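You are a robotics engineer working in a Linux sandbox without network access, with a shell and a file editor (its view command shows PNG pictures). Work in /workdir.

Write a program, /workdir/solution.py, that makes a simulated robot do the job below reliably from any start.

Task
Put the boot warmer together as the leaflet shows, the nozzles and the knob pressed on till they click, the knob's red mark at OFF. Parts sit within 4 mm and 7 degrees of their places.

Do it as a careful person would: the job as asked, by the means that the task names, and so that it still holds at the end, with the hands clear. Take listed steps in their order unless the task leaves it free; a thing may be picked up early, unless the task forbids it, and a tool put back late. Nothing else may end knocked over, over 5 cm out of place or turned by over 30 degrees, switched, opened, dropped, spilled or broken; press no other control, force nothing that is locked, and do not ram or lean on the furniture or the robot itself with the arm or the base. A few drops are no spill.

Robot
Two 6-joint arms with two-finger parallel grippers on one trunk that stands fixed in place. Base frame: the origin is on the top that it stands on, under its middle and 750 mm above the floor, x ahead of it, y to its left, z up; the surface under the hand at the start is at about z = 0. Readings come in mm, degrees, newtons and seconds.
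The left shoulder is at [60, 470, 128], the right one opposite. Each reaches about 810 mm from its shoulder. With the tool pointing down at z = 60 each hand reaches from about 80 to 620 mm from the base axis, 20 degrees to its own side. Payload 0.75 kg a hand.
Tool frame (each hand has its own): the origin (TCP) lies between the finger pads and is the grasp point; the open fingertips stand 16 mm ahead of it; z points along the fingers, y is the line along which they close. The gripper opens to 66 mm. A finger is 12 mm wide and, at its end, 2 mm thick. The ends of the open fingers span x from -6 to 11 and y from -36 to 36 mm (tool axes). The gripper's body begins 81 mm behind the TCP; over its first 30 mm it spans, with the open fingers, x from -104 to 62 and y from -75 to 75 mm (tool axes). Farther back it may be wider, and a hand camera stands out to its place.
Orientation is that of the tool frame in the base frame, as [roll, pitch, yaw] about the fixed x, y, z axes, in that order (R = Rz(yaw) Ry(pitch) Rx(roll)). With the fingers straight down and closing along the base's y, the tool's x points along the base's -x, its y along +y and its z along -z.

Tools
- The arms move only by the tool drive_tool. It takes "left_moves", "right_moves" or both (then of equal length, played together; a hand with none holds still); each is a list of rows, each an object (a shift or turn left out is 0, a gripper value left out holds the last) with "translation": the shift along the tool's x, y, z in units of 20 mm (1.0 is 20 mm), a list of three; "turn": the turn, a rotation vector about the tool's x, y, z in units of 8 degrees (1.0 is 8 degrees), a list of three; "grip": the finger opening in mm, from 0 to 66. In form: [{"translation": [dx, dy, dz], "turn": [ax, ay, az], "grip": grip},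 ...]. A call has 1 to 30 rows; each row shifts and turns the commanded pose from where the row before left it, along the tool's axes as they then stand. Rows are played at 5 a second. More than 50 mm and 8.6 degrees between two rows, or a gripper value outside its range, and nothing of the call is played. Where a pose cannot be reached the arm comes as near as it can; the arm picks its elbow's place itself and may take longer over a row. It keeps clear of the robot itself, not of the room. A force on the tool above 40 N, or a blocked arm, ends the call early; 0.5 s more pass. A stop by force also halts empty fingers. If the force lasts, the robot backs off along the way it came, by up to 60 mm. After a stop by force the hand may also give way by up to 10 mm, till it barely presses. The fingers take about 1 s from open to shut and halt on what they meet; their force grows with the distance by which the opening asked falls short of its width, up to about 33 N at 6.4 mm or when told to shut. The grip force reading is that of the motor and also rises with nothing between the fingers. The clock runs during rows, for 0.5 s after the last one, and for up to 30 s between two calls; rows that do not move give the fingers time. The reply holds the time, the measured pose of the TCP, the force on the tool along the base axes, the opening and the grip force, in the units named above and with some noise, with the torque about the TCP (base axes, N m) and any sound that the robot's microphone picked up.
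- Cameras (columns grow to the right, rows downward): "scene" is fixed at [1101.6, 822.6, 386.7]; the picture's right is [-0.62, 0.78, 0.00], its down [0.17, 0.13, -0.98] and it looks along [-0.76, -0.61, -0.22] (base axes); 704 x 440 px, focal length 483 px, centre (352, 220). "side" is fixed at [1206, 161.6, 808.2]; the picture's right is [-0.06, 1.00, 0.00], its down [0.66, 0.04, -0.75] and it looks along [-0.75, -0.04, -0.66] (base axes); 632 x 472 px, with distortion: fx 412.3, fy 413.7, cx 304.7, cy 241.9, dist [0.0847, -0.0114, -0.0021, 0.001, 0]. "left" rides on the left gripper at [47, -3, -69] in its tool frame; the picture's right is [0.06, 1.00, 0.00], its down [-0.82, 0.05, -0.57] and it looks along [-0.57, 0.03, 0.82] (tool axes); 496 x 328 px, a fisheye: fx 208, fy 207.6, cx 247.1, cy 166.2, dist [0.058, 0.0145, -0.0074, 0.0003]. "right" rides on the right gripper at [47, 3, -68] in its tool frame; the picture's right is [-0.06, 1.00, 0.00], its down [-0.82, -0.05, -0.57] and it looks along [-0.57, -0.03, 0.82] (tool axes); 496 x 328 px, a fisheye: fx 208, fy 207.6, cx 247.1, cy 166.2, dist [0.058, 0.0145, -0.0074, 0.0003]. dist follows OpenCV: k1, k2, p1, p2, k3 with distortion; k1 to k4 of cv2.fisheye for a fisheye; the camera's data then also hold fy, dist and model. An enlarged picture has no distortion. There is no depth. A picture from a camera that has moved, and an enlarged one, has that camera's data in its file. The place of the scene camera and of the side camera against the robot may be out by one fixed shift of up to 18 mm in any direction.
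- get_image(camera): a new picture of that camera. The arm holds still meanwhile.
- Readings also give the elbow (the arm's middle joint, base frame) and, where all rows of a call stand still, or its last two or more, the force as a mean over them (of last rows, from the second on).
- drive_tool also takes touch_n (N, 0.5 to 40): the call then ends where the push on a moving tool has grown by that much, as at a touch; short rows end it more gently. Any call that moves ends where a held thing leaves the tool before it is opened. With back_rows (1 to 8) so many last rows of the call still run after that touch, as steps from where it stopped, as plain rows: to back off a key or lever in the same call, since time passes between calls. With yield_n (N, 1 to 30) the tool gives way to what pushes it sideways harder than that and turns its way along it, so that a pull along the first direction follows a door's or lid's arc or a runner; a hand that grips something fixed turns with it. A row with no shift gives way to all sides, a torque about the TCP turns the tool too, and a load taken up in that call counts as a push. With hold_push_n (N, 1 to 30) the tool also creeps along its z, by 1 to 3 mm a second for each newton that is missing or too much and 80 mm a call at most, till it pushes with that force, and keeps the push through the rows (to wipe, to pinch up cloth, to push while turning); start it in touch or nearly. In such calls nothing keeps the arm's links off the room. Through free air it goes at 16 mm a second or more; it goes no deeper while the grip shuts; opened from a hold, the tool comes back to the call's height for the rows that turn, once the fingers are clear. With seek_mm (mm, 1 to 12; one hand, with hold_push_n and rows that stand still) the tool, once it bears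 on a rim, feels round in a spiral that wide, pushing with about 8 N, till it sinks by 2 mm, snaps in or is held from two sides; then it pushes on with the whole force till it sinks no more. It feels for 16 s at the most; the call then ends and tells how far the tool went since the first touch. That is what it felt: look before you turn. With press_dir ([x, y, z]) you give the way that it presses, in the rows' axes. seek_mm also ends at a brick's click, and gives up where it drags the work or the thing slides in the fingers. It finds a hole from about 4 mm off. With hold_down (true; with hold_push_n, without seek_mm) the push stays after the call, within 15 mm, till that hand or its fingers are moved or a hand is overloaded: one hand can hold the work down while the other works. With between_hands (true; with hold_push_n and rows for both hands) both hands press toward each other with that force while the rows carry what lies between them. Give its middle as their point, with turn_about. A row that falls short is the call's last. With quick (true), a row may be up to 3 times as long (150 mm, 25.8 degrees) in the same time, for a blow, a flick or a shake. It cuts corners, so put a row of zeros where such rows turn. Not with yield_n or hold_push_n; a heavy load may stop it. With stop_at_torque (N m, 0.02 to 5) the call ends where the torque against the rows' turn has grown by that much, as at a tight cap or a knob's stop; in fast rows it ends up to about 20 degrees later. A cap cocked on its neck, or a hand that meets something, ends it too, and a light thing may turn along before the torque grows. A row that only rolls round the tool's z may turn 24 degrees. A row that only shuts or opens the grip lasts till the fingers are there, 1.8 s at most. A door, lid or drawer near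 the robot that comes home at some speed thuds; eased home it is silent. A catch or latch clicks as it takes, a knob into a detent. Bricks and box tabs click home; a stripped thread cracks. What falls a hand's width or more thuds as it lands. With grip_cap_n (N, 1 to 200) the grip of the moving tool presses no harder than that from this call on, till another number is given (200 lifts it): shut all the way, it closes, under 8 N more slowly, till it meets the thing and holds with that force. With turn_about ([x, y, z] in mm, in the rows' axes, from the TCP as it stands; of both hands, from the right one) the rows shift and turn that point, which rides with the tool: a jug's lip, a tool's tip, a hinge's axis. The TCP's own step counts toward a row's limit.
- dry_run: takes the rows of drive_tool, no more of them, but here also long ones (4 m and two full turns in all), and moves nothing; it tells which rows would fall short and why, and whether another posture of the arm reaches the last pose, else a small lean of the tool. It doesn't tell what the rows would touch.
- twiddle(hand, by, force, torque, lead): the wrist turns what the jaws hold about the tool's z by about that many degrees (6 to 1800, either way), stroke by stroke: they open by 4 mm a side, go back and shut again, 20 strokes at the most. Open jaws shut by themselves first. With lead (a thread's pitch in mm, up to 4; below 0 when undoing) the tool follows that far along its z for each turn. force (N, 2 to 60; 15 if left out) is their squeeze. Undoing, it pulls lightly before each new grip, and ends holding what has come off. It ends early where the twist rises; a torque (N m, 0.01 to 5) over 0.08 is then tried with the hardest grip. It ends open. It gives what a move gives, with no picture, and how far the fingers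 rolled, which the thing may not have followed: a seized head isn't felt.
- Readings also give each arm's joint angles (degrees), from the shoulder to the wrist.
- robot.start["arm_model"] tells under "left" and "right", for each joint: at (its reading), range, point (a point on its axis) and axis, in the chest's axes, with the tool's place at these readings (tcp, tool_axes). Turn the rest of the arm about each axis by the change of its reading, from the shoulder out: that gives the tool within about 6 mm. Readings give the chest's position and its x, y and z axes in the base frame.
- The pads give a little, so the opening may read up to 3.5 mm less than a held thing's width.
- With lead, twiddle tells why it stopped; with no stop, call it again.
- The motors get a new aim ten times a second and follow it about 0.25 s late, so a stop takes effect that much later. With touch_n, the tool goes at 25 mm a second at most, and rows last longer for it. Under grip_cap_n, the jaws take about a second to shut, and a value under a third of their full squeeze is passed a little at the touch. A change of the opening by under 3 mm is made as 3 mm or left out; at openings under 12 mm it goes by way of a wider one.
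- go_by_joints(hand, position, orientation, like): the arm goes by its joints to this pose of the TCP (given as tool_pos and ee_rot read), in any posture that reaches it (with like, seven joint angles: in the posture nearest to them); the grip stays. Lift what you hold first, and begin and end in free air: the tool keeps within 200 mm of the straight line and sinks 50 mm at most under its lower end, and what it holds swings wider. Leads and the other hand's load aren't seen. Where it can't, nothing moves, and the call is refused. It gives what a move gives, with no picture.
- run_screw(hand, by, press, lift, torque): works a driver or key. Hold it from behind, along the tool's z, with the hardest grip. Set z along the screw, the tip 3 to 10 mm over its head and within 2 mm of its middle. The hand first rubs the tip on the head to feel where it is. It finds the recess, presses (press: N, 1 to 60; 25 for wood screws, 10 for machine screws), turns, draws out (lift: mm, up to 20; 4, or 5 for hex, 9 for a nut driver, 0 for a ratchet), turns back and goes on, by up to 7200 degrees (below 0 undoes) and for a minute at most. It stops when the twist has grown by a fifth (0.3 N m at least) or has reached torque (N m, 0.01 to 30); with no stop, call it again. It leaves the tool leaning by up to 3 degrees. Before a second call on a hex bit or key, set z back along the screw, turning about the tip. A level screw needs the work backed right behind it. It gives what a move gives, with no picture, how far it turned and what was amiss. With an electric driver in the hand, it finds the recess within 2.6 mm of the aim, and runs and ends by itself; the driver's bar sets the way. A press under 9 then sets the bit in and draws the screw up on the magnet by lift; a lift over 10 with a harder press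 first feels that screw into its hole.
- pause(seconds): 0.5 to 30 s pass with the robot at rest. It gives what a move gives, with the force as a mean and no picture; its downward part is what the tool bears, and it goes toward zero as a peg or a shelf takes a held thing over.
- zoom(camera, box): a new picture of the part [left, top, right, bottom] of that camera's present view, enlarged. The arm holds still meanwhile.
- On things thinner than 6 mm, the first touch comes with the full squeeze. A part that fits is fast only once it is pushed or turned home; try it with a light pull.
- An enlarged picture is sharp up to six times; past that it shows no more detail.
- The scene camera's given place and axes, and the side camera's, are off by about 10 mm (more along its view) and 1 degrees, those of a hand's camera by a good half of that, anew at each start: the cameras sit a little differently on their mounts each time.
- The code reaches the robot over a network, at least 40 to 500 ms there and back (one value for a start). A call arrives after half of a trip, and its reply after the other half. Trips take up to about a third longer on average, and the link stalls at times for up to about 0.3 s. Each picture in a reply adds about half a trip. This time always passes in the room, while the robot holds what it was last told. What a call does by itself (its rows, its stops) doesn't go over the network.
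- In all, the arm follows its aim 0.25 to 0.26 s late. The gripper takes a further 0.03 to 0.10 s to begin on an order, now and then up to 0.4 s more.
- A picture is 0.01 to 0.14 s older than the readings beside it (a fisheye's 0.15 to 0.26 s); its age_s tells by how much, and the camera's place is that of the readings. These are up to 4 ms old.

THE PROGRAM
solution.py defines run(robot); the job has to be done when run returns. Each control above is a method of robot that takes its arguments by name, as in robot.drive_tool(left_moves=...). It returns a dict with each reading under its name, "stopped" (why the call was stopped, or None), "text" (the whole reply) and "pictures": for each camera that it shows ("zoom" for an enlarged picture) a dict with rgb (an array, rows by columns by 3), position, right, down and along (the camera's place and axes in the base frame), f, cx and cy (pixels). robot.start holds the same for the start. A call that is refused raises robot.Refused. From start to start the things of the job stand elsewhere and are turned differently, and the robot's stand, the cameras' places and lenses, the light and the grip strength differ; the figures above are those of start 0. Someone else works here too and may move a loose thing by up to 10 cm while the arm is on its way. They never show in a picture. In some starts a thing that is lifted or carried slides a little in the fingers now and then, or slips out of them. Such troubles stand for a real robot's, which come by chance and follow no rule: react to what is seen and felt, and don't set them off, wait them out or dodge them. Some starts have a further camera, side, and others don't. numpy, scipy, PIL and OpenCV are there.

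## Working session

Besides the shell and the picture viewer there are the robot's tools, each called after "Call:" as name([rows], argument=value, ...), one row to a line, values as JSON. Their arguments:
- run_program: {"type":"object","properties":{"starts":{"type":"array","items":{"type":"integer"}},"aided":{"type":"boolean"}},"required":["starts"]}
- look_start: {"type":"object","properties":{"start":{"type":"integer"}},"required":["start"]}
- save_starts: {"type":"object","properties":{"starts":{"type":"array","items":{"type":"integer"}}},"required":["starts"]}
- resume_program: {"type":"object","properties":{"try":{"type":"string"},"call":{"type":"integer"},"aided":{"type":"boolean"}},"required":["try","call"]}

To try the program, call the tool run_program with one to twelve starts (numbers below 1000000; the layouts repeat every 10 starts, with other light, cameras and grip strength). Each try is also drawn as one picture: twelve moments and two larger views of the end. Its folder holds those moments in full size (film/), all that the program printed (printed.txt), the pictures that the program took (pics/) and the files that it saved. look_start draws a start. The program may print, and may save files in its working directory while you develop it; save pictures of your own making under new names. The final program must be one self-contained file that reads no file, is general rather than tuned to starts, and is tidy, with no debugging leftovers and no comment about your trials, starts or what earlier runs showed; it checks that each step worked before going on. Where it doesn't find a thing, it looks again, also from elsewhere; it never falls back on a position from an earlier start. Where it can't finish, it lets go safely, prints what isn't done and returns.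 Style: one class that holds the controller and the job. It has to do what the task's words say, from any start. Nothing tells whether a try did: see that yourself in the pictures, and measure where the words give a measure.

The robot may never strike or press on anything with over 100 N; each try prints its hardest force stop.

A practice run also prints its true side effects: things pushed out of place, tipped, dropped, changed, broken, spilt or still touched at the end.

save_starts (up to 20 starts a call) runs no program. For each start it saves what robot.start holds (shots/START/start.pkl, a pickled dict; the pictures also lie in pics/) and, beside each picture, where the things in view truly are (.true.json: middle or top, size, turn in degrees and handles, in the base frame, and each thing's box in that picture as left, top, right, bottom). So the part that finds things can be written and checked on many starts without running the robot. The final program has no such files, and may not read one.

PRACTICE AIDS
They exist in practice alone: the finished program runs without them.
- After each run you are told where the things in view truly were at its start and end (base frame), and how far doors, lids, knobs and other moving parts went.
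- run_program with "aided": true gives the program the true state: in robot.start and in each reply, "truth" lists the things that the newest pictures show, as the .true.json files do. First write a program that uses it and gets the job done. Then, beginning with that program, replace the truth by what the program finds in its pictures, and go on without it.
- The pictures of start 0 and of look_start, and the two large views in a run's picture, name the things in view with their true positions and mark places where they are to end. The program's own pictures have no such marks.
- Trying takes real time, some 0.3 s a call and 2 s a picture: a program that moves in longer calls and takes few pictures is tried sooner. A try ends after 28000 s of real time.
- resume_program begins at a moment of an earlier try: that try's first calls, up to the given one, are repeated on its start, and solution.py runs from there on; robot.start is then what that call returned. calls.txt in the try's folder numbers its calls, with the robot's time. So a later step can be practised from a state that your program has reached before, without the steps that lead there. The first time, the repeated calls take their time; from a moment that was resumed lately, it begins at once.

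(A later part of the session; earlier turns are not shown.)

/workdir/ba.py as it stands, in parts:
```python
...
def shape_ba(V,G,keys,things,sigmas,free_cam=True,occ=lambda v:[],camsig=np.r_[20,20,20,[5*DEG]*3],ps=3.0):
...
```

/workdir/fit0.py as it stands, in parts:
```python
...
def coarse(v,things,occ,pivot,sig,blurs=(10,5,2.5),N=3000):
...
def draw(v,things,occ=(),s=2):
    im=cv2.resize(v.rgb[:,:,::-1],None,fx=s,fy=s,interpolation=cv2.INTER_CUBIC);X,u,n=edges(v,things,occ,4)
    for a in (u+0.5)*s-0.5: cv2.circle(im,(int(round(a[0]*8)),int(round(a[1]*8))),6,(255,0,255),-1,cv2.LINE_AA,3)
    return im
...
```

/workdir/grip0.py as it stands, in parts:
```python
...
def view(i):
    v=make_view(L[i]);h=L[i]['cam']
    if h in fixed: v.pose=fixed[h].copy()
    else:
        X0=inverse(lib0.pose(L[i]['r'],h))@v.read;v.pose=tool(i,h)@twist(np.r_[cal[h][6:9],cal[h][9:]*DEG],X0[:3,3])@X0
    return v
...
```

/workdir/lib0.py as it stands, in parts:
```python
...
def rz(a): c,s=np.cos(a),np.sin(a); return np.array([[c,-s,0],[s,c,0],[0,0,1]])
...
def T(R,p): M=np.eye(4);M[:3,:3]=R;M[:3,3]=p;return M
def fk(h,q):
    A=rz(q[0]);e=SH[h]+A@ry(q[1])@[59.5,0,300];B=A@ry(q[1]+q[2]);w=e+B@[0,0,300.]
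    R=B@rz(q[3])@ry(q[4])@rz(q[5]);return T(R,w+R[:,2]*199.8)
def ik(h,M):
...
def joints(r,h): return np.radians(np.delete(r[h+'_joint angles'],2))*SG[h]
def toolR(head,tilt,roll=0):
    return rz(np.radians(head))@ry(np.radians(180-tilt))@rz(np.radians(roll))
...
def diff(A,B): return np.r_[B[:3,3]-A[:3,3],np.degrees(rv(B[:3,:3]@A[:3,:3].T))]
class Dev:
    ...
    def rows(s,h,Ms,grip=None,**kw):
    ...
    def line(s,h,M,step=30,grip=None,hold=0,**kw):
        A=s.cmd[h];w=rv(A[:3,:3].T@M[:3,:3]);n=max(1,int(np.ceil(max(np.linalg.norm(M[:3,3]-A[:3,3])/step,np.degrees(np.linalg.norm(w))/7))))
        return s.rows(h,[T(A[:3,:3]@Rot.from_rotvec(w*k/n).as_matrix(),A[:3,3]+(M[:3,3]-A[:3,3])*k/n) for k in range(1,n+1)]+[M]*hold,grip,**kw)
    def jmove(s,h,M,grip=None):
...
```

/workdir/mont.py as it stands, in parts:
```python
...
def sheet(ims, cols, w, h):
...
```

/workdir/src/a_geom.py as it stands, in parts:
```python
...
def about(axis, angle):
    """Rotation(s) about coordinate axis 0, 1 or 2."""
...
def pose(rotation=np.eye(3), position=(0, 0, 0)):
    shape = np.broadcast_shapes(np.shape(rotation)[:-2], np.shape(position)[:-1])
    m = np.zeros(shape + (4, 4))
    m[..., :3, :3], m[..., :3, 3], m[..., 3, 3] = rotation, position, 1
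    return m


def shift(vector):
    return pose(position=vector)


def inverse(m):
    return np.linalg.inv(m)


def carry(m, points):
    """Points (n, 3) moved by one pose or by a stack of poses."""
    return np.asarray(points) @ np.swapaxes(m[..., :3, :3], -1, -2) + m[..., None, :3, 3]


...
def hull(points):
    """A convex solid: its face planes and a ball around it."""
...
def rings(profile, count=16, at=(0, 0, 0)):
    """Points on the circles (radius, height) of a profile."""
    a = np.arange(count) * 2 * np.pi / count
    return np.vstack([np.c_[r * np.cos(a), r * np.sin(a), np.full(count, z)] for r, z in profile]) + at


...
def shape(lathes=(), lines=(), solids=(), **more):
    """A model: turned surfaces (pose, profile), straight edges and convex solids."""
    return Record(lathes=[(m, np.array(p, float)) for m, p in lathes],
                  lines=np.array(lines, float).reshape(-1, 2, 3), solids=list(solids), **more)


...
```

View /workdir/tmp/a.jpg

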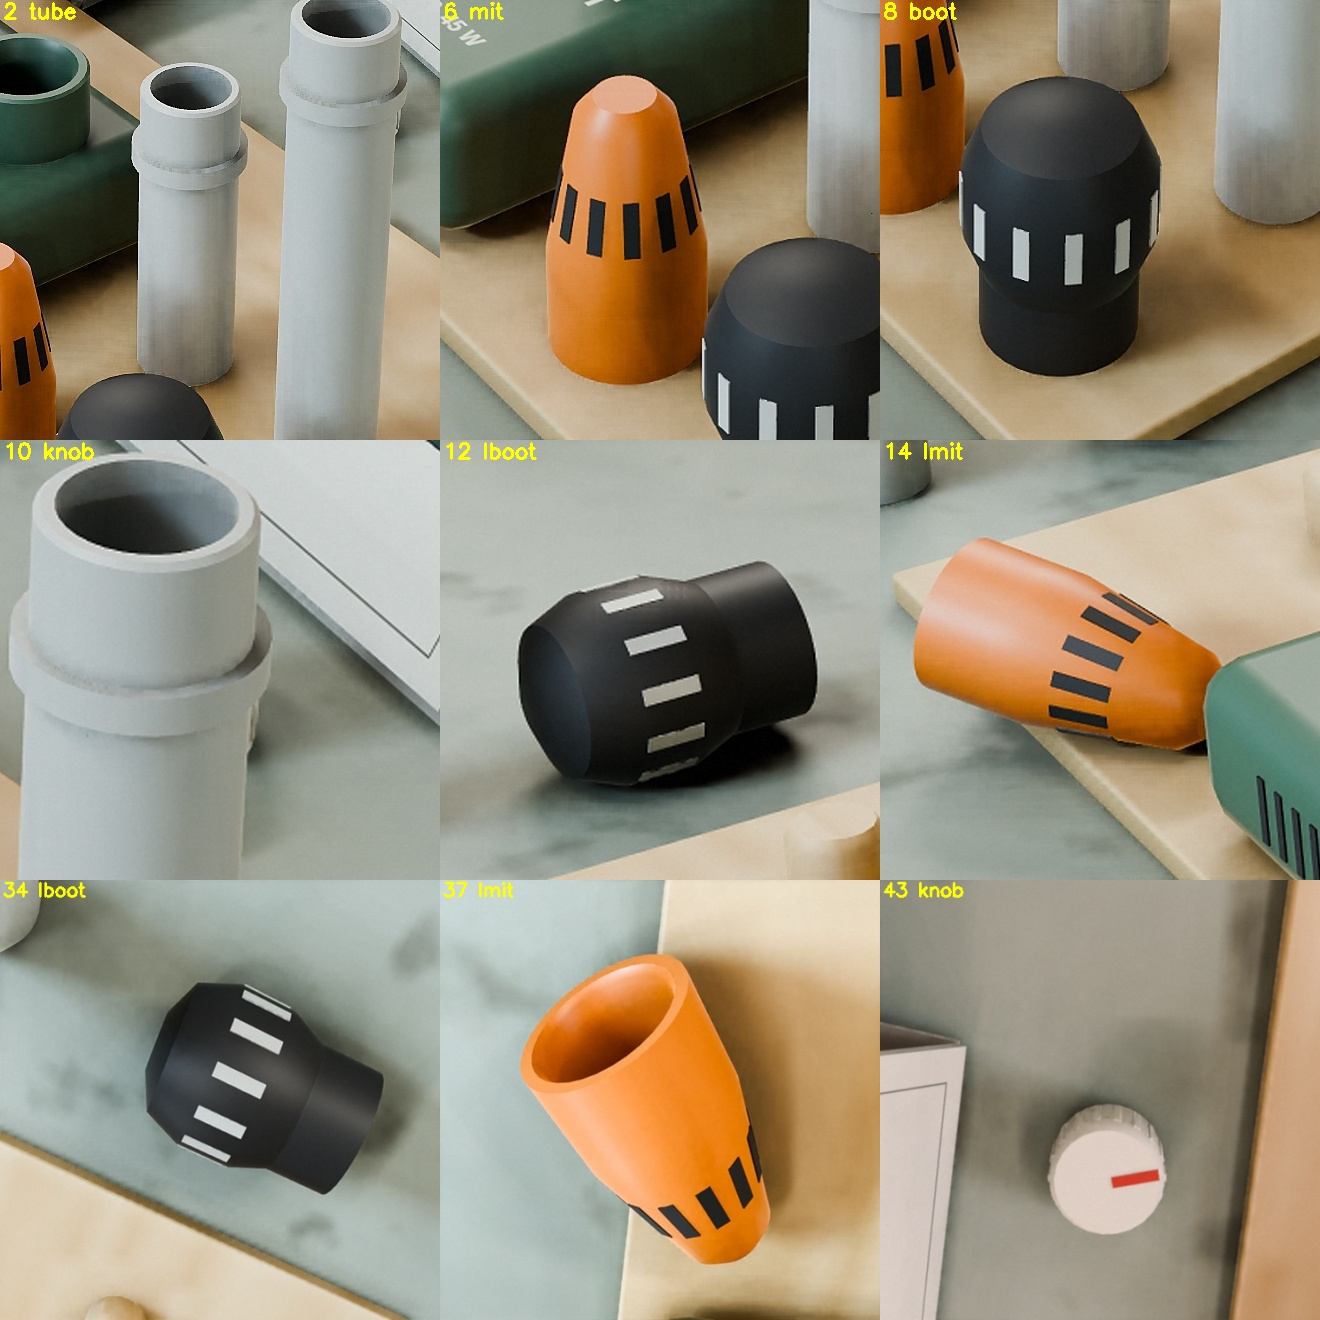

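```bash
cd /workdir; cat > parts0.py <<'E'
from grip0 import *
def turned(pr,cuts=()):
    pr=np.array(pr,float);cs=[0,*cuts,len(pr)]
    return shape([(np.eye(4),pr)],[],[hull(rings(pr[max(a-1,0):b])) for a,b in zip(cs,cs[1:])])
def stand(c,h): return shift(np.array(c)-[0,0,h/2])
def lie(c,h,hd,tilt): 
    R=about(2,hd*DEG)@about(1,tilt*DEG);return pose(R,np.array(c)-R[:,2]*h/2)
def run(mk,P,keys,obs):
    V=[]
    for i,M in obs:
        v=view(i);th=[(mk(P),M)];c=carry(M,[(0,0,30)])[0]
        if abs(M[2,2])<.9:
            D,sc=coarse(v,th,[],c,np.r_[3,3,2,.05,.05,.25],(12,6,3));v.pose=inverse(D)@v.pose
        else:
            D,sc=coarse(v,th,[],c,np.r_[3,3,2,.005,.005,.005],(12,6,3));v.pose=inverse(D)@v.pose
        v.pose=inverse(M)@v.pose;V.append(v)
    th=lambda P:[(mk(P),np.eye(4))]
    import io,contextlib
    with contextlib.redirect_stdout(io.StringIO()) as f: P=shape_ba(V,P,keys,th,(6,5,4,3,3,2,2,1.5,1.5,1,1),camsig=np.r_[2,2,2,[1*DEG]*3],ps=2.)
    print('\n'.join(f.getvalue().split('\n')[-3:]));out=[]
    for v in V:
        im=draw(v,th(P),s=1);w=im.shape[1];h=im.shape[0];out.append(im[:,(w-h)//2:(w+h)//2])
    return out
ims=[]
ims+=run(lambda p:turned([(p['ri'],0),(p['r'],0),(p['r'],p['z1']),(p['r2'],p['z2']),(p['r3'],74),(0,74)]),dict(ri=17.5,r=20.5,z1=28,r2=13.5,z2=64,r3=8),'ri r z1 r2 z2 r3'.split(),
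  [(6,stand((601,148.5,46),74)),(7,stand((601,148.5,46),74))]+[(i,lie((356,-132,28),74,80,101)) for i in (14,15,37,40)])
ims+=run(lambda p:turned([(17.5,0),(p['r'],0),(p['r'],p['z1']),(p['R'],p['z2']),(p['R'],p['z3']),(p['r4'],p['z4']),(p['r5'],67),(0,67)],(3,)),dict(r=20.5,z1=22,R=24.5,z2=30,z3=48,r4=19,z4=62,r5=5),'r z1 R z2 z3 r4 z4 r5'.split(),
  [(8,stand((655,202,42.5),67)),(9,stand((655,202,42.5),67))]+[(i,lie((160,-173,24.5),67,-50,90)) for i in (12,13,34)])
def tube(p,Ln): return turned([(p['ri'],0),(p['r'],0),(p['r'],Ln-p['c0']),(p['R'],Ln-p['c0']),(p['R'],Ln-p['c1']),(p['rt'],Ln-p['c1']),(p['rt'],Ln-1),(p['rt']-1,Ln),(p['ri'],Ln),(p['ri'],Ln-2)],(3,6))
ims+=run(lambda p:tube(p,105),dict(ri=13,r=16,R=18.5,c0=27,c1=22,rt=16),'ri r R c0 c1 rt'.split(),[(2,stand((546,204,61.5),105)),(3,stand((546,204,61.5),105))])
ims+=run(lambda p:turned([(0,0),(p['r'],0),(p['r'],p['z']),(p['r2'],20),(0,20)]),dict(r=15.5,z=18.5,r2=14),'r z r2'.split(),[(43,stand((383,251,10),20)),(11,stand((383,251,10),20))])
cv2.imwrite('tmp/a.jpg',sheet(ims,5,310,310))
E
python3 parts0.py
```

```text
[16.97 10.29 -0.04  0.02  0.01  0.01] 0.7690226241916093
[10.75  3.15  3.27  0.01 -0.    0.01] 0.7628249768204868
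1 0.88 {'ri': 17.5, 'r': 20.42, 'z1': 28.33, 'r2': 13.0, 'z2': 67.85, 'r3': 7.94}
sd {'ri': 2.0, 'r': 0.03, 'z1': 0.27, 'r2': 0.06, 'z2': 0.16, 'r3': 0.11}

1 0.89 {'r': 20.41, 'z1': 20.14, 'R': 24.97, 'z2': 32.17, 'z3': 49.79, 'r4': 19.86, 'z4': 61.87, 'r5': 8.47}
sd {'r': 0.04, 'z1': 0.24, 'R': 0.04, 'z2': 0.24, 'z3': 0.21, 'r4': 0.11, 'z4': 0.12, 'r5': 0.35}

1 0.809 {'ri': 12.97, 'r': 16.11, 'R': 18.7, 'c0': 26.28, 'c1': 20.2, 'rt': 16.11}
sd {'ri': 0.08, 'r': 0.05, 'R': 0.07, 'c0': 0.16, 'c1': 0.12, 'rt': 0.06}

1 0.592 {'r': 16.29, 'z': 16.44, 'r2': 14.63}
sd {'r': 0.05, 'z': 0.28, 'r2': 0.05}
```

View /workdir/tmp/a.jpg

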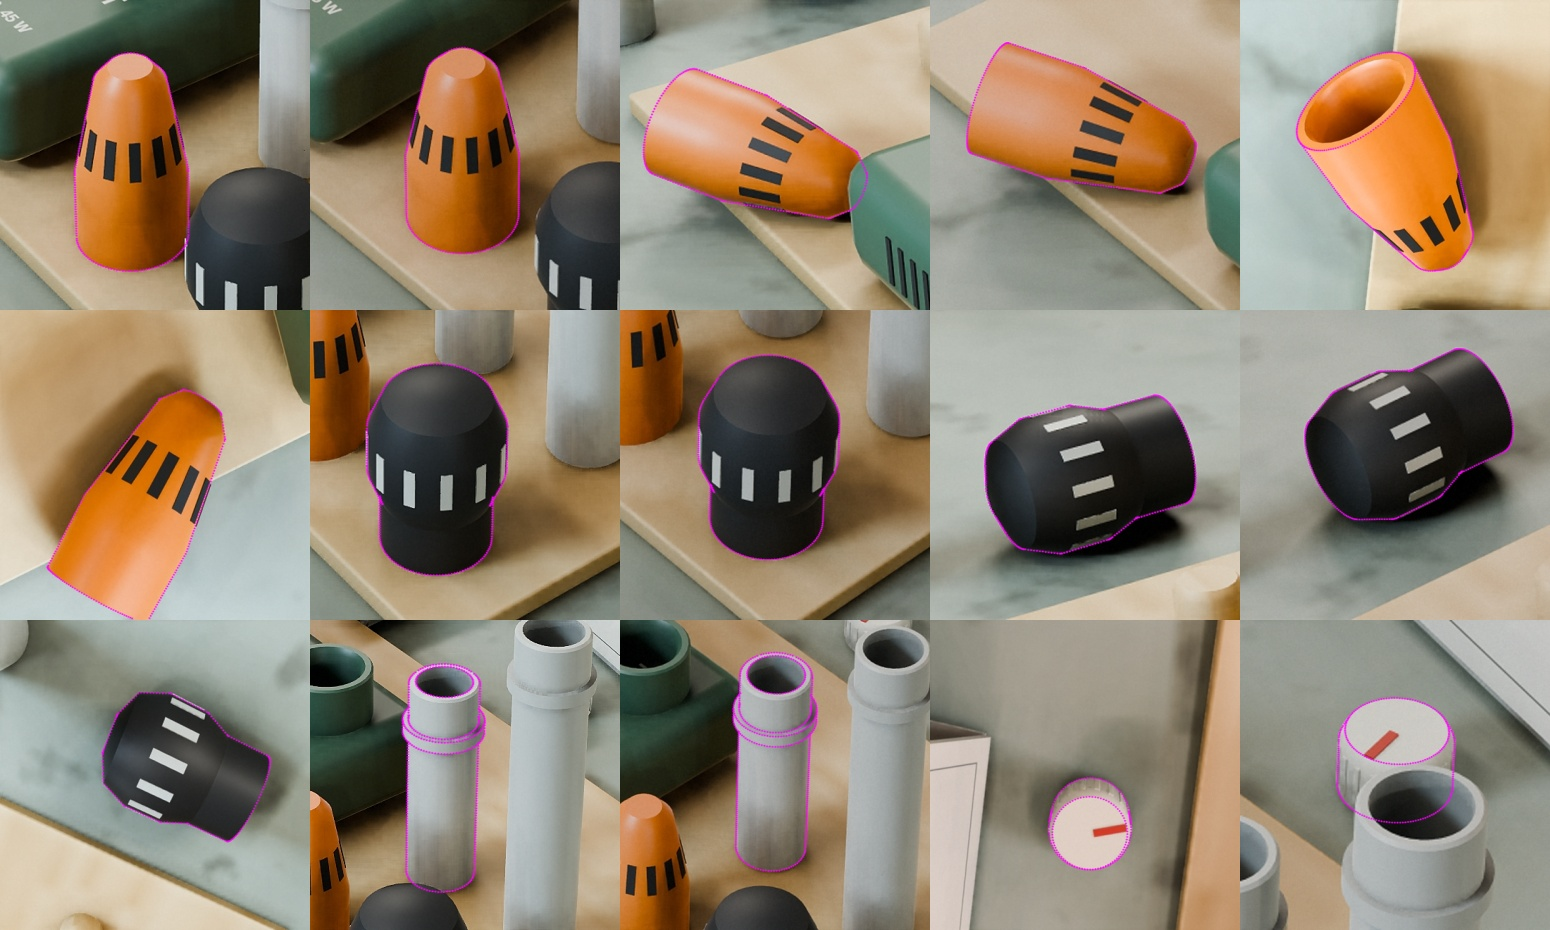

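```bash
cd /workdir
cat > e3.py <<'E'
def run(robot):
    d=Dev(robot)
    d.jmove('left',T(toolR(-10,0),[400,480,330]))
    for h,M in (('left',T(toolR(-45,15),[420,80,230])),('right',T(toolR(55,90),[400,50,230]))):
        if h=='right': d.jmove('left',T(toolR(-10,0),[400,480,330]));d.jmove(h,T(toolR(55,40),[350,-50,300]))
        d.jmove(h,M);rec=[]
        def note(t):
            qc=min(ik(h,d.cmd[h]),key=lambda q:abs(q-joints(d.r,h)).sum());qr=min(ik(h,pose(d.r,h)),key=lambda q:abs(q-qc).sum())
            print(t,'t',d.r['t'],'cmd',d.cmd[h][:3,3]-M[:3,3],'at',diff(M,pose(d.r,h)),'dq',np.degrees(qc-qr),'F',d.r[h+'_wrist_force'])
        note('arrive')
        for k in range(2): d.r=robot.pause(seconds=3);note('pause')
        for v in ((0,0,-3),(0,0,3),(1.5,1.5,0),(-1.5,-1.5,0),(1.5,-1.5,0),(-1.5,1.5,0)):
            for k in range(5):
                C=d.cmd[h].copy();C[:3,3]+=v;d.rows(h,[C,C]);note('step')
        d.r=robot.pause(seconds=3);note('pause')
E
cat lib0.py e3.py > solution.py
```

```text
(no output)
```

Call:
run_program(starts=[8])

```text
start 8: the program ran to its end; ended at 119 s after 71 calls; force stops 0; side effects: none; picture: runs/006_start8/film.png
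truly, at the start (base frame, mm): long air tube middle [221.0, -249.0, 83.0], turned -109.0 degrees; short air tube middle [276.0, 160.0, 18.0], turned -132.0 degrees; short air tube middle [546.0, 204.0, 62.0], turned 45.0 degrees; long air tube middle [595.0, 253.0, 92.0], turned 45.0 degrees; boot nozzle middle [160.0, -173.0, 24.0], turned -134.0 degrees; mitten nozzle middle [356.0, -132.0, 28.0], turned 25.0 degrees; mitten nozzle middle [601.0, 148.0, 46.0], turned 45.0 degrees; boot nozzle middle [655.0, 202.0, 43.0], turned 45.0 degrees; timer knob middle [383.0, 251.0, 10.0], turned -123.0 degrees; empty cider bottle middle [85.0, 792.0, 200.0], turned -45.0 degrees; empty drink can middle [148.0, 912.0, 111.0], turned -23.0 degrees; boot warmer base middle [442.0, 53.0, 46.0], turned 45.0 degrees; warmer parts board middle [421.0, 74.0, 15.0], turned 45.0 degrees; empty drink can middle [141.0, 1018.0, 111.0], turned -67.0 degrees; yellow t-shirt middle [555.0, 599.0, 34.0], its own corners (two of the hem, then the upper outer ends) [[581.0, 663.0, 1.0], [578.0, 593.0, 1.0], [470.0, 528.0, 1.0], [510.0, 619.0, 1.0]], the middle of its top edge [529.0, 601.0, 64.0], 17% lying open; boot warmer leaflet middle [150.0, 260.0, 133.0], turned 35.0 degrees
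truly, at the end (base frame, mm): long air tube middle [221.0, -249.0, 83.0], turned -109.0 degrees; short air tube middle [276.0, 160.0, 18.0], turned -132.0 degrees; short air tube middle [546.0, 204.0, 62.0], turned 45.0 degrees; long air tube middle [595.0, 253.0, 92.0], turned 45.0 degrees; boot nozzle middle [160.0, -173.0, 24.0], turned -134.0 degrees; mitten nozzle middle [356.0, -132.0, 28.0], turned 25.0 degrees; mitten nozzle middle [601.0, 148.0, 46.0], turned 45.0 degrees; boot nozzle middle [655.0, 202.0, 43.0], turned 45.0 degrees; timer knob middle [383.0, 251.0, 10.0], turned -123.0 degrees; boot warmer base middle [442.0, 53.0, 46.0], turned 45.0 degrees; warmer parts board middle [421.0, 74.0, 15.0], turned 45.0 degrees; boot warmer leaflet middle [150.0, 260.0, 133.0], turned 35.0 degrees; yellow t-shirt middle [555.0, 599.0, 34.0], its own corners (two of the hem, then the upper outer ends) [[581.0, 663.0, 1.0], [578.0, 593.0, 1.0], [470.0, 528.0, 1.0], [510.0, 619.0, 1.0]], the middle of its top edge [529.0, 601.0, 64.0], 17% lying open
.5  -2.3  -0.53  0.29  0.2 ] dq [-0.11  0.33 -0.59  0.14 -0.34 -0.06] F [-2.7, -2.7, -0.4]
step t 94.1 cmd [6. 6. 0.] at [ 3.    4.5   1.3  -0.18  0.08  0.2 ] dq [-0.14  0.66 -0.65  0.09 -0.21 -0.04] F [-2.1, -3.6, 0.4]
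step t 95.4 cmd [7.5 7.5 0. ] at [ 4.6   5.5   3.8  -0.05 -0.09  0.1 ] dq [-0.14  0.88 -0.63 -0.11 -0.24  0.2 ] F [-2.5, -3.0, -0.2]
step t 96.7 cmd [6. 6. 0.] at [ 4.8   5.6   3.9  -0.03 -0.09  0.2 ] dq [-0.01  0.52 -0.02  0.3  -0.48 -0.15] F [-1.2, -0.6, 0.7]
step t 98.0 cmd [4.5 4.5 0. ] at [ 5.1   5.4   3.2  -0.09 -0.04  0.2 ] dq [ 0.1   0.15  0.5   0.49 -0.72 -0.31] F [2.2, 1.7, 0.8]
step t 99.3 cmd [3. 3. 0.] at [ 4.3   4.   -0.5  -0.36  0.18  0.1 ] dq [ 0.12 -0.16  0.46  0.34 -0.71 -0.22] F [2.5, 2.9, 0.4]
step t 100.7 cmd [1.5 1.5 0. ] at [ 3.6   2.8  -3.8  -0.61  0.35  0.1 ] dq [ 0.19 -0.49  0.5   0.47 -0.73 -0.33] F [1.7, 2.9, 0.7]
step t 101.9 cmd [0. 0. 0.] at [ 2.8   1.3  -7.4  -0.91  0.62  0.  ] dq [ 0.23 -0.77  0.47  0.32 -0.82 -0.28] F [3.1, 2.1, -0.4]
step t 103.2 cmd [ 1.5 -1.5  0. ] at [ 2.    0.9  -8.9  -1.06  0.57  0.2 ] dq [-0.02 -0.83  0.31  0.25 -0.68 -0.09] F [1.5, 2.6, -0.1]
step t 104.5 cmd [ 3. -3.  0.] at [ 3.   -0.3  -9.3  -1.05  0.57  0.2 ] dq [-0.1  -0.87  0.28  0.11 -0.61  0.02] F [2.4, 3.8, -0.5]
step t 105.9 cmd [ 4.5 -4.5  0. ] at [ 4.8  -1.5  -9.7  -1.13  0.64  0.2 ] dq [-0.09 -0.94  0.39  0.13 -0.75 -0.  ] F [1.5, 3.0, -0.7]
step t 107.3 cmd [ 6. -6.  0.] at [  5.8   -2.9  -10.    -1.12   0.66   0.2 ] dq [-0.16 -0.94  0.32  0.02 -0.68  0.07] F [2.2, 3.1, 0.1]
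step t 108.6 cmd [ 7.5 -7.5  0. ] at [  7.1   -4.3  -11.2   -1.2    0.71   0.2 ] dq [-0.19 -1.02  0.26 -0.03 -0.64  0.11] F [2.2, 3.7, -1.4]
step t 109.9 cmd [ 6. -6.  0.] at [  7.5   -5.   -11.1   -1.13   0.82   0.  ] dq [ 0.1  -0.89  0.07  0.14 -0.58 -0.16] F [1.0, 0.4, -1.2]
step t 111.2 cmd [ 4.5 -4.5  0. ] at [  6.2   -4.2  -11.    -1.13   0.82   0.  ] dq [ 0.17 -0.8  -0.05  0.28 -0.55 -0.29] F [0.8, 1.7, -0.8]
step t 112.5 cmd [ 3. -3.  0.] at [  4.9   -3.4  -10.7   -1.14   0.82   0.  ] dq [ 0.25 -0.69 -0.16  0.42 -0.56 -0.4 ] F [1.4, 0.2, -0.7]
step t 113.8 cmd [ 1.5 -1.5  0. ] at [  3.1   -2.1  -10.3   -1.15   0.79  -0.1 ] dq [ 0.18 -0.6  -0.22  0.08 -0.58 -0.09] F [0.3, -0.2, 0.1]
step t 115.1 cmd [0. 0. 0.] at [ 1.6  -1.1  -9.6  -1.08  0.73  0.  ] dq [ 0.26 -0.49 -0.32  0.44 -0.5  -0.39] F [-0.2, -0.9, -0.8]
pause t 119.0 cmd [0. 0. 0.] at [ 1.5  -0.8  -8.4  -0.99  0.68  0.  ] dq [ 0.23 -0.44 -0.22  0.37 -0.56 -0.33] F [-0.1, -0.4, -0.3]
```

```bash
cd /workdir; R=$(ls -d runs/*|tail -1); head -50 $R/printed.txt | sed 's/  */ /g'
```

```text
arrive t 6.9 cmd [-0. 0. 0.] at [ 0. 2.3 -9.3 1.81 0.16 -0. ] dq [ 0.26 -0.51 -0.75 -1.13 -0.19 0.08] F [-3.1, 3.5, -1.4]
pause t 10.8 cmd [-0. 0. 0.] at [ 0.4 1.5 -8.7 1.67 0.02 -0. ] dq [ 0.29 -0.58 -0.56 -1.15 -0.12 0.11] F [-3.0, 4.1, -2.2]
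pause t 14.7 cmd [-0. 0. 0.] at [ 0.6 1.1 -8.5 1.6 -0.05 -0. ] dq [ 0.31 -0.6 -0.49 -1.16 -0.06 0.13] F [-1.6, 2.0, -1.3]
step t 16.1 cmd [-0. 0. -3.] at [ 1.6 -0.2 -9.7 1.25 -0.26 0.08] dq [ 0.3 -0.75 0.03 -1.1 -0.04 0.22] F [0.9, -1.7, 2.4]
step t 17.4 cmd [-0. 0. -6.] at [ 1.4 0. -15. 1.53 -0.12 0. ] dq [ 0.33 -0.88 -0.15 -1.17 -0.03 0.17] F [1.4, -1.6, 2.1]
step t 18.7 cmd [-0. 0. -9.] at [ 1.2 0. -19.3 1.67 0.02 0.1 ] dq [ 0.35 -1.01 -0.16 -1.19 -0.09 0.31] F [2.0, -2.5, 1.9]
step t 20.0 cmd [ -0. 0. -12.] at [ 1.1 -0.2 -24. 1.74 0.09 0.1 ] dq [ 0.37 -1.09 -0.34 -1.2 0.07 0.35] F [2.6, -2.7, 1.5]
step t 21.3 cmd [ -0. 0. -15.] at [ 1.3 -0.3 -26.8 1.67 0.16 0.07] dq [ 0.32 -1.16 -0.18 -1.08 -0.01 0.29] F [2.7, -2.3, 2.8]
step t 22.6 cmd [ -0. 0. -12.] at [ 1.2 -0.3 -27. 1.81 0.16 0.1 ] dq [ 0.37 -1.14 -0.82 -1.19 0.5 0.36] F [0.0, -0.1, -0.3]
step t 23.9 cmd [-0. 0. -9.] at [ 0.3 0.3 -26. 1.95 0.31 0.09] dq [ 0.4 -0.97 -1.44 -1.19 0.75 0.39] F [-2.5, 1.6, -3.2]
step t 25.2 cmd [-0. 0. -6.] at [ 0.6 0. -21. 1.88 0.23 0.1 ] dq [ 0.4 -1.01 -1.01 -1.19 0.46 0.36] F [-2.8, 3.3, -2.8]
step t 26.5 cmd [-0. 0. -3.] at [ 0.5 0.1 -16.3 1.67 0.16 0.07] dq [ 0.36 -0.81 -1.04 -1.09 0.5 0.3 ] F [-3.2, 3.4, -1.8]
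step t 27.8 cmd [-0. 0. 0.] at [ 0.4 0. -12.7 1.6 0.09 0.07] dq [ 0.38 -0.72 -1.1 -1.1 0.56 0.31] F [-3.6, 3.9, -2.3]
step t 29.1 cmd [1.5 1.5 0. ] at [ 0.5 0. -12.4 1.6 0.09 0.07] dq [ 0.62 -0.77 -0.95 -1.16 0.47 0.55] F [-2.8, 2.2, -3.0]
step t 30.5 cmd [3. 3. 0.] at [ 2.5 1.6 -12. 1.67 0.02 0.1 ] dq [ 0.61 -0.85 -0.74 -1.26 0.34 0.54] F [0.2, 0.2, -0.3]
step t 31.8 cmd [4.5 4.5 0. ] at [ 3.9 3.1 -12.1 1.67 0.02 0.1 ] dq [ 0.63 -0.82 -0.81 -1.27 0.38 0.56] F [-0.6, 0.7, -1.3]
step t 33.1 cmd [6. 6. 0.] at [ 5.1 4.2 -12.1 1.67 0.02 0.1 ] dq [ 0.69 -0.84 -0.78 -1.29 0.37 0.61] F [-1.5, 0.4, 0.0]
step t 34.4 cmd [7.5 7.5 0. ] at [ 7.5 6.3 -11.9 1.67 0.02 0.1 ] dq [ 0.56 -0.89 -0.66 -1.27 0.31 0.49] F [-2.9, 2.1, -1.9]
step t 35.7 cmd [6. 6. 0.] at [ 7.5 6.3 -11.8 1.67 0.02 0.1 ] dq [ 0.31 -0.88 -0.66 -1.2 0.3 0.24] F [-0.8, 0.3, -0.2]
step t 37.0 cmd [4.5 4.5 0. ] at [ 5.6 4.5 -11.8 1.6 0.09 -0.03] dq [ 0.31 -0.86 -0.68 -1.07 0.31 0.13] F [-0.5, 0.2, -0.2]
step t 38.4 cmd [3. 3. 0.] at [ 3.4 2.6 -11.9 1.6 0.09 -0.03] dq [ 0.41 -0.81 -0.78 -1.09 0.36 0.23] F [0.2, 0.7, -0.4]
step t 39.6 cmd [1.5 1.5 0. ] at [ 2.3 1.4 -12. 1.6 0.09 -0.03] dq [ 0.34 -0.83 -0.78 -1.07 0.36 0.17] F [-2.3, 3.1, -1.0]
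step t 41.0 cmd [-0. 0. 0.] at [ 0.9 0. -11.9 1.53 0.02 0.07] dq [ 0.34 -0.74 -0.92 -1.09 0.51 0.26] F [-1.2, 1.4, -0.9]
step t 42.3 cmd [ 1.5 -1.5 0. ] at [ 1.3 -0.8 -9. 1.39 -0.12 0.08] dq [ 0.38 -0.33 -1.07 -1.11 0.44 0.3 ] F [-4.1, 4.6, -3.1]
step t 43.6 cmd [ 3. -3. 0.] at [ 2.8 -2.3 -9.1 1.39 -0.12 0.08] dq [ 0.38 -0.31 -1.11 -1.11 0.46 0.29] F [-4.1, 4.5, -2.1]
step t 45.0 cmd [ 4.5 -4.5 0. ] at [ 4.2 -4. -9.4 1.39 -0.12 0.08] dq [ 0.4 -0.31 -1.17 -1.11 0.52 0.3 ] F [-4.3, 5.7, -2.7]
step t 46.3 cmd [ 6. -6. 0.] at [ 5.3 -5.3 -9.2 1.39 -0.12 0.08] dq [ 0.42 -0.19 -1.33 -1.12 0.56 0.31] F [-4.2, 5.3, -3.3]
step t 47.6 cmd [ 7.5 -7.5 0. ] at [ 6.8 -7. -9.2 1.39 -0.12 0.08] dq [ 0.43 -0.22 -1.28 -1.12 0.54 0.32] F [-4.9, 4.3, -3.3]
step t 48.9 cmd [ 6. -6. 0.] at [ 6.6 -6.9 -10.1 1.46 -0.05 0.08] dq [ 0.43 -0.83 -0.42 -1.11 0.2 0.31] F [2.0, -2.4, 2.3]
step t 50.2 cmd [ 4.5 -4.5 0. ] at [ 5.6 -5.9 -15.9 1.96 0.44 0.07] dq [ 0.41 -1.46 -0.39 -1.08 0.1 0.31] F [3.9, -2.1, 2.2]
step t 51.6 cmd [ 3. -3. 0.] at [ 4.7 -5. -20.3 2.38 0.73 0.09] dq [ 0.44 -2.01 -0.26 -1.16 0.01 0.35] F [3.7, -3.7, 1.8]
step t 52.9 cmd [ 1.5 -1.5 0. ] at [ 3.7 -4. -25.7 2.81 1.15 -0.02] dq [ 0.42 -2.58 -0.28 -1.11 0.01 0.24] F [5.2, -5.1, 2.8]
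step t 54.2 cmd [-0. 0. 0.] at [ 2.3 -2.6 -26.4 2.81 1.15 -0.02] dq [ 0.42 -2.6 -0.41 -1.11 0.15 0.25] F [4.5, -5.7, 2.0]
pause t 58.1 cmd [-0. 0. 0.] at [ 1.9 -2.4 -25.9 2.81 1.15 -0.02] dq [ 0.44 -2.5 -0.47 -1.11 0.12 0.27] F [4.5, -3.6, 1.6]
arrive t 67.9 cmd [0. 0. 0.] at [ 1.3 -1.2 9.4 0.44 -0.24 0. ] dq [ 0.24 0.78 0.43 0.36 -0.73 -0.31] F [0.5, 0.3, 1.3]
pause t 71.8 cmd [0. 0. 0.] at [ 0.6 -1.5 7.7 0.36 -0.17 -0. ] dq [ 0.18 0.76 0.17 0.27 -0.54 -0.26] F [0.3, 0.3, 2.0]
pause t 75.7 cmd [0. 0. 0.] at [ 0.3 -1.3 6.3 0.19 -0.07 -0. ] dq [ 0.13 0.69 0.12 0.16 -0.63 -0.15] F [-0.2, -0.2, 0.2]
step t 77.0 cmd [ 0. 0. -3.] at [ 0.4 -1.4 6.8 0.44 -0.24 0. ] dq [ 0.15 0.93 0.27 0.18 -0.71 -0.16] F [0.5, 0.1, 1.7]
step t 78.3 cmd [ 0. 0. -6.] at [ 0.6 -0.9 3.1 0.42 -0.26 0. ] dq [ 0.13 0.79 0.34 0.17 -0.64 -0.12] F [0.4, 0.4, 1.5]
step t 79.5 cmd [ 0. 0. -9.] at [ 0.3 -1.4 0.2 0.41 -0.29 -0.1 ] dq [ 0.09 0.9 0.19 -0.1 -0.59 0.14] F [0.4, 1.0, 1.9]
step t 80.8 cmd [ 0. 0. -12.] at [ 0.6 -0.8 -3.2 0.28 -0.29 -0.1 ] dq [ 0.08 0.8 0.35 -0.14 -0.75 0.24] F [0.9, 1.1, 0.9]
step t 82.2 cmd [ 0. 0. -15.] at [ 0.6 -0.9 -5.6 0.36 -0.35 0. ] dq [ 0.13 0.85 0.32 0.16 -0.69 0. ] F [0.8, 1.0, 1.3]
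step t 83.5 cmd [ 0. 0. -12.] at [ 0.4 -0.7 -6.5 0.26 -0.3 0. ] dq [ 0.1 0.48 0.14 0.15 -0.24 0. ] F [0.4, -0.5, 1.2]
step t 84.9 cmd [ 0. 0. -9.] at [ 0.2 -0.6 -8. -0.08 -0.06 -0. ] dq [ 0.07 0.18 -0.04 0.1 -0.18 0.02] F [-0.1, -0.8, 0.7]
step t 86.2 cmd [ 0. 0. -6.] at [ 0.3 -0.6 -9.8 -0.41 0.28 0. ] dq [ 0.08 -0.15 -0.21 0.13 -0.14 -0.12] F [-1.6, -2.0, -0.8]
step t 87.6 cmd [ 0. 0. -3.] at [ -0.1 -0.2 -10.9 -0.74 0.52 0.1 ] dq [ 0.05 -0.44 -0.34 0.27 -0.13 -0.27] F [-0.2, -0.7, -0.8]
step t 88.9 cmd [0. 0. 0.] at [ 0. -0.2 -12. -1.17 0.77 0.1 ] dq [ 0.06 -0.68 -0.47 0.28 -0.26 -0.25] F [-0.3, -0.6, -1.5]
step t 90.2 cmd [1.5 1.5 0. ] at [ 0.5 0.7 -9.7 -0.99 0.67 0.2 ] dq [ 0.04 -0.35 -0.66 0.43 -0.21 -0.4 ] F [-1.6, -1.2, -0.9]
step t 91.5 cmd [3. 3. 0.] at [ 1.4 2.3 -5.2 -0.65 0.47 0.2 ] dq [-0.04 0. -0.54 0.28 -0.27 -0.28] F [-2.4, -2.2, 0.1]
step t 92.8 cmd [4.5 4.5 0. ] at [ 2.1 3.5 -2.3 -0.53 0.29 0.2 ] dq [-0.11 0.33 -0.59 0.14 -0.34 -0.06] F [-2.7, -2.7, -0.4]
```

```bash
cd /workdir; cat > e4.py <<'E'
OFF={'right':np.radians([1.27,-0.11,0.06,-2.47,-1.23,-2.93]),'left':np.radians([0.3,-0.05,-0.33,-0.26,0.55,-2.9])}
def run(robot):
    d=Dev(robot);rec=[]
    def note(h,t,full=False):
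        qc=min(ik(h,d.cmd[h]),key=lambda q:abs(q-joints(d.r,h)).sum());qr=min(ik(h,pose(d.r,h)),key=lambda q:abs(q-qc).sum())
        rec.append((h,t,qc,qr,d.r[h+'_wrist_force'],d.r[h+'_ft_torque']))
        if full: print(t,'t',d.r['t'],'at',pose(d.r,h)[:3,3],'err',diff(d.cmd[h],pose(d.r,h)),'dq',np.degrees(qc-qr),'F',d.r[h+'_wrist_force'],d.r[h+'_ft_torque'],d.r['stopped'],[l for l in d.r['text'].split('\n') if not l.startswith(('left','right','chest','t:'))])
    def gbj(h,M):
        d.r=robot.go_by_joints(hand=h,position=list(M[:3,3]),orientation=list(Rot.from_matrix(M[:3,:3]).as_euler('xyz',degrees=True)));d.cmd[h]=M;note(h,'gbj',True)
    def true(h,M): 
        q=min(ik(h,M),key=lambda q:abs(q-joints(d.r,h)).sum());return fk(h,q-OFF[h])
    gbj('left',T(toolR(10,0),[400,560,330]))
    gbj('right',T(toolR(55,0),[340,-90,270]))
    gbj('right',T(toolR(55,0),[340,-90,272]))
    rng=np.random.default_rng(0)
    for h,c,hd in (('right',[380,-100,270],50),('left',[450,300,290],-25)):
        for k in range(14):
            M=T(toolR(hd+rng.uniform(-25,25),rng.uniform(10,50),rng.uniform(-60,60)),c+rng.uniform(-40,40,3))
            if d.jmove(h,M) is not None:
                d.rows(h,[M]*4);note(h,'free')
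        if h=='right': d.jmove(h,T(toolR(10,0),[400,-400,330]))
    h='left';B=T(rz(np.radians(45)),[442,53,9]);P=(B@[50,-20,48+16,1])[:3]
    d.jmove(h,true(h,T(toolR(-45,0),P+[0,0,120])),grip=0);d.line(h,true(h,T(toolR(-45,0),P+[0,0,25])),hold=1);note(h,'above',True)
    r=d.line(h,true(h,T(toolR(-45,0),P+[0,0,-25])),step=5,touch_n=4);note(h,'touch',True)
    d.rows(h,[d.cmd[h]]*3);note(h,'still',True)
    for f in (8,20):
        d.rows(h,[d.cmd[h]]*15,hold_push_n=f);note(h,f'push{f}',True)
        d.rows(h,[d.cmd[h]]*3);note(h,'still',True)
    for k in range(6):
        M=d.cmd[h].copy();M[2,3]+=10;d.line(h,M,hold=2);note(h,'up10',True)
    gbj(h,true(h,T(toolR(-45,0),P+[0,0,40])))
    for k in range(9):
        M=d.cmd[h].copy();M[2,3]-=12;d.line(h,M,hold=3);note(h,'down12',True)
        if d.r['stopped']: break
    M=pose(d.r,h);M[2,3]+=80;d.line(h,M,hold=2)
    P=(B@[0,95,30+16,1])[:3];gbj(h,true(h,T(toolR(-45,0),P+[0,0,100])));d.line(h,true(h,T(toolR(-45,0),P)),hold=2);note(h,'behind',True)
    for k in range(6):
        M=d.cmd[h].copy();M[:3,3]+=[5,-5,0];d.line(h,M,hold=3);note(h,'side7',True);print([t['centre'] for t in d.r['truth'] if 'base' in t['name'] or 'board' in t['name']])
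        if d.r['stopped']: break
    pickle.dump(rec,open('rec.pkl','wb'))
E
cat lib0.py e4.py > solution.py
```

```text
(no output)
```

Call:
run_program(starts=[8], aided=true)

```text
start 8: the program crashed; ended at 137 s after 60 calls; force stops 0; side effects: none; picture: runs/007_start8/film.png
truly, at the start (base frame, mm): long air tube middle [221.0, -249.0, 83.0], turned -109.0 degrees; short air tube middle [276.0, 160.0, 18.0], turned -132.0 degrees; short air tube middle [546.0, 204.0, 62.0], turned 45.0 degrees; long air tube middle [595.0, 253.0, 92.0], turned 45.0 degrees; boot nozzle middle [160.0, -173.0, 24.0], turned -134.0 degrees; mitten nozzle middle [356.0, -132.0, 28.0], turned 25.0 degrees; mitten nozzle middle [601.0, 148.0, 46.0], turned 45.0 degrees; boot nozzle middle [655.0, 202.0, 43.0], turned 45.0 degrees; timer knob middle [383.0, 251.0, 10.0], turned -123.0 degrees; empty cider bottle middle [85.0, 792.0, 200.0], turned -45.0 degrees; empty drink can middle [148.0, 912.0, 111.0], turned -23.0 degrees; boot warmer base middle [442.0, 53.0, 46.0], turned 45.0 degrees; warmer parts board middle [421.0, 74.0, 15.0], turned 45.0 degrees; empty drink can middle [141.0, 1018.0, 111.0], turned -67.0 degrees; yellow t-shirt middle [555.0, 599.0, 34.0], its own corners (two of the hem, then the upper outer ends) [[581.0, 663.0, 1.0], [578.0, 593.0, 1.0], [470.0, 528.0, 1.0], [510.0, 619.0, 1.0]], the middle of its top edge [529.0, 601.0, 64.0], 17% lying open; boot warmer leaflet middle [150.0, 260.0, 133.0], turned 35.0 degrees
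truly, at the end (base frame, mm): long air tube middle [221.0, -249.0, 83.0], turned -109.0 degrees; short air tube middle [276.0, 160.0, 18.0], turned -132.0 degrees; short air tube middle [546.0, 204.0, 62.0], turned 45.0 degrees; long air tube middle [595.0, 253.0, 92.0], turned 45.0 degrees; boot nozzle middle [160.0, -173.0, 24.0], turned -134.0 degrees; mitten nozzle middle [356.0, -132.0, 28.0], turned 25.0 degrees; mitten nozzle middle [601.0, 148.0, 46.0], turned 45.0 degrees; boot nozzle middle [655.0, 202.0, 43.0], turned 45.0 degrees; timer knob middle [383.0, 251.0, 10.0], turned -123.0 degrees; boot warmer base middle [442.0, 53.0, 46.0], turned 45.0 degrees; boot warmer leaflet middle [150.0, 260.0, 133.0], turned 35.0 degrees; warmer parts board middle [421.0, 74.0, 15.0], turned 45.0 degrees; yellow t-shirt middle [555.0, 599.0, 34.0], its own corners (two of the hem, then the upper outer ends) [[581.0, 663.0, 1.0], [578.0, 593.0, 1.0], [470.0, 528.0, 1.0], [510.0, 619.0, 1.0]], the middle of its top edge [529.0, 601.0, 64.0], 17% lying open
gbj t 1.6 at [399.3 560.9 325.2] err [-0.7   0.9  -4.8  -0.24  0.77 -0.1 ] dq [-0.19 -0.13 -0.81  0.03  0.14 -0.28] F [-3.8, -1.7, -4.8] [0.0, -0.13, 0.0] None []
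gbj t 3.4 at [340.4 -90.4 263.4] err [ 0.4  -0.4  -6.6  -0.9   0.63 -0.3 ] dq [ 0.06 -0.47 -0.55  0.02 -0.07 -0.23] F [-3.0, -6.0, -3.2] [0.08, -0.07, 0.05] None []
gbj t 4.5 at [340.8 -90.2 265.3] err [ 0.8  -0.2  -6.7  -0.9   0.63 -0.2 ] dq [ 0.08 -0.58 -0.39  0.03 -0.13 -0.11] F [-4.2, -5.5, -3.4] [0.07, -0.04, 0.02] None []
Traceback (most recent call last):
  File "solution.py", line 89, in run
    d.jmove(h,true(h,T(toolR(-45,0),P+[0,0,120])),grip=0);d.line(h,true(h,T(toolR(-45,0),P+[0,0,25])),hold=1);note(h,'above',True)
              ~~~~^^^^^^^^^^^^^^^^^^^^^^^^^^^^^^^
  File "solution.py", line 77, in true
    q=min(ik(h,M),key=lambda q:abs(q-joints(d.r,h)).sum());return fk(h,q-OFF[h])
ValueError: min() iterable argument is empty
```

```bash
cd /workdir; R=$(ls -d runs/*|tail -1); head -22 $R/printed.txt | sed 's/  */ /g'
```

```text
gbj t 1.6 at [399.3 560.9 325.2] err [-0.7 0.9 -4.8 -0.24 0.77 -0.1 ] dq [-0.19 -0.13 -0.81 0.03 0.14 -0.28] F [-3.8, -1.7, -4.8] [0.0, -0.13, 0.0] None []
gbj t 3.4 at [340.4 -90.4 263.4] err [ 0.4 -0.4 -6.6 -0.9 0.63 -0.3 ] dq [ 0.06 -0.47 -0.55 0.02 -0.07 -0.23] F [-3.0, -6.0, -3.2] [0.08, -0.07, 0.05] None []
gbj t 4.5 at [340.8 -90.2 265.3] err [ 0.8 -0.2 -6.7 -0.9 0.63 -0.2 ] dq [ 0.08 -0.58 -0.39 0.03 -0.13 -0.11] F [-4.2, -5.5, -3.4] [0.07, -0.04, 0.02] None []
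Traceback (most recent call last):
 File "solution.py", line 89, in run
 d.jmove(h,true(h,T(toolR(-45,0),P+[0,0,120])),grip=0);d.line(h,true(h,T(toolR(-45,0),P+[0,0,25])),hold=1);note(h,'above',True)
 ~~~~^^^^^^^^^^^^^^^^^^^^^^^^^^^^^^^
 File "solution.py", line 77, in true
 q=min(ik(h,M),key=lambda q:abs(q-joints(d.r,h)).sum());return fk(h,q-OFF[h])
ValueError: min() iterable argument is empty
```

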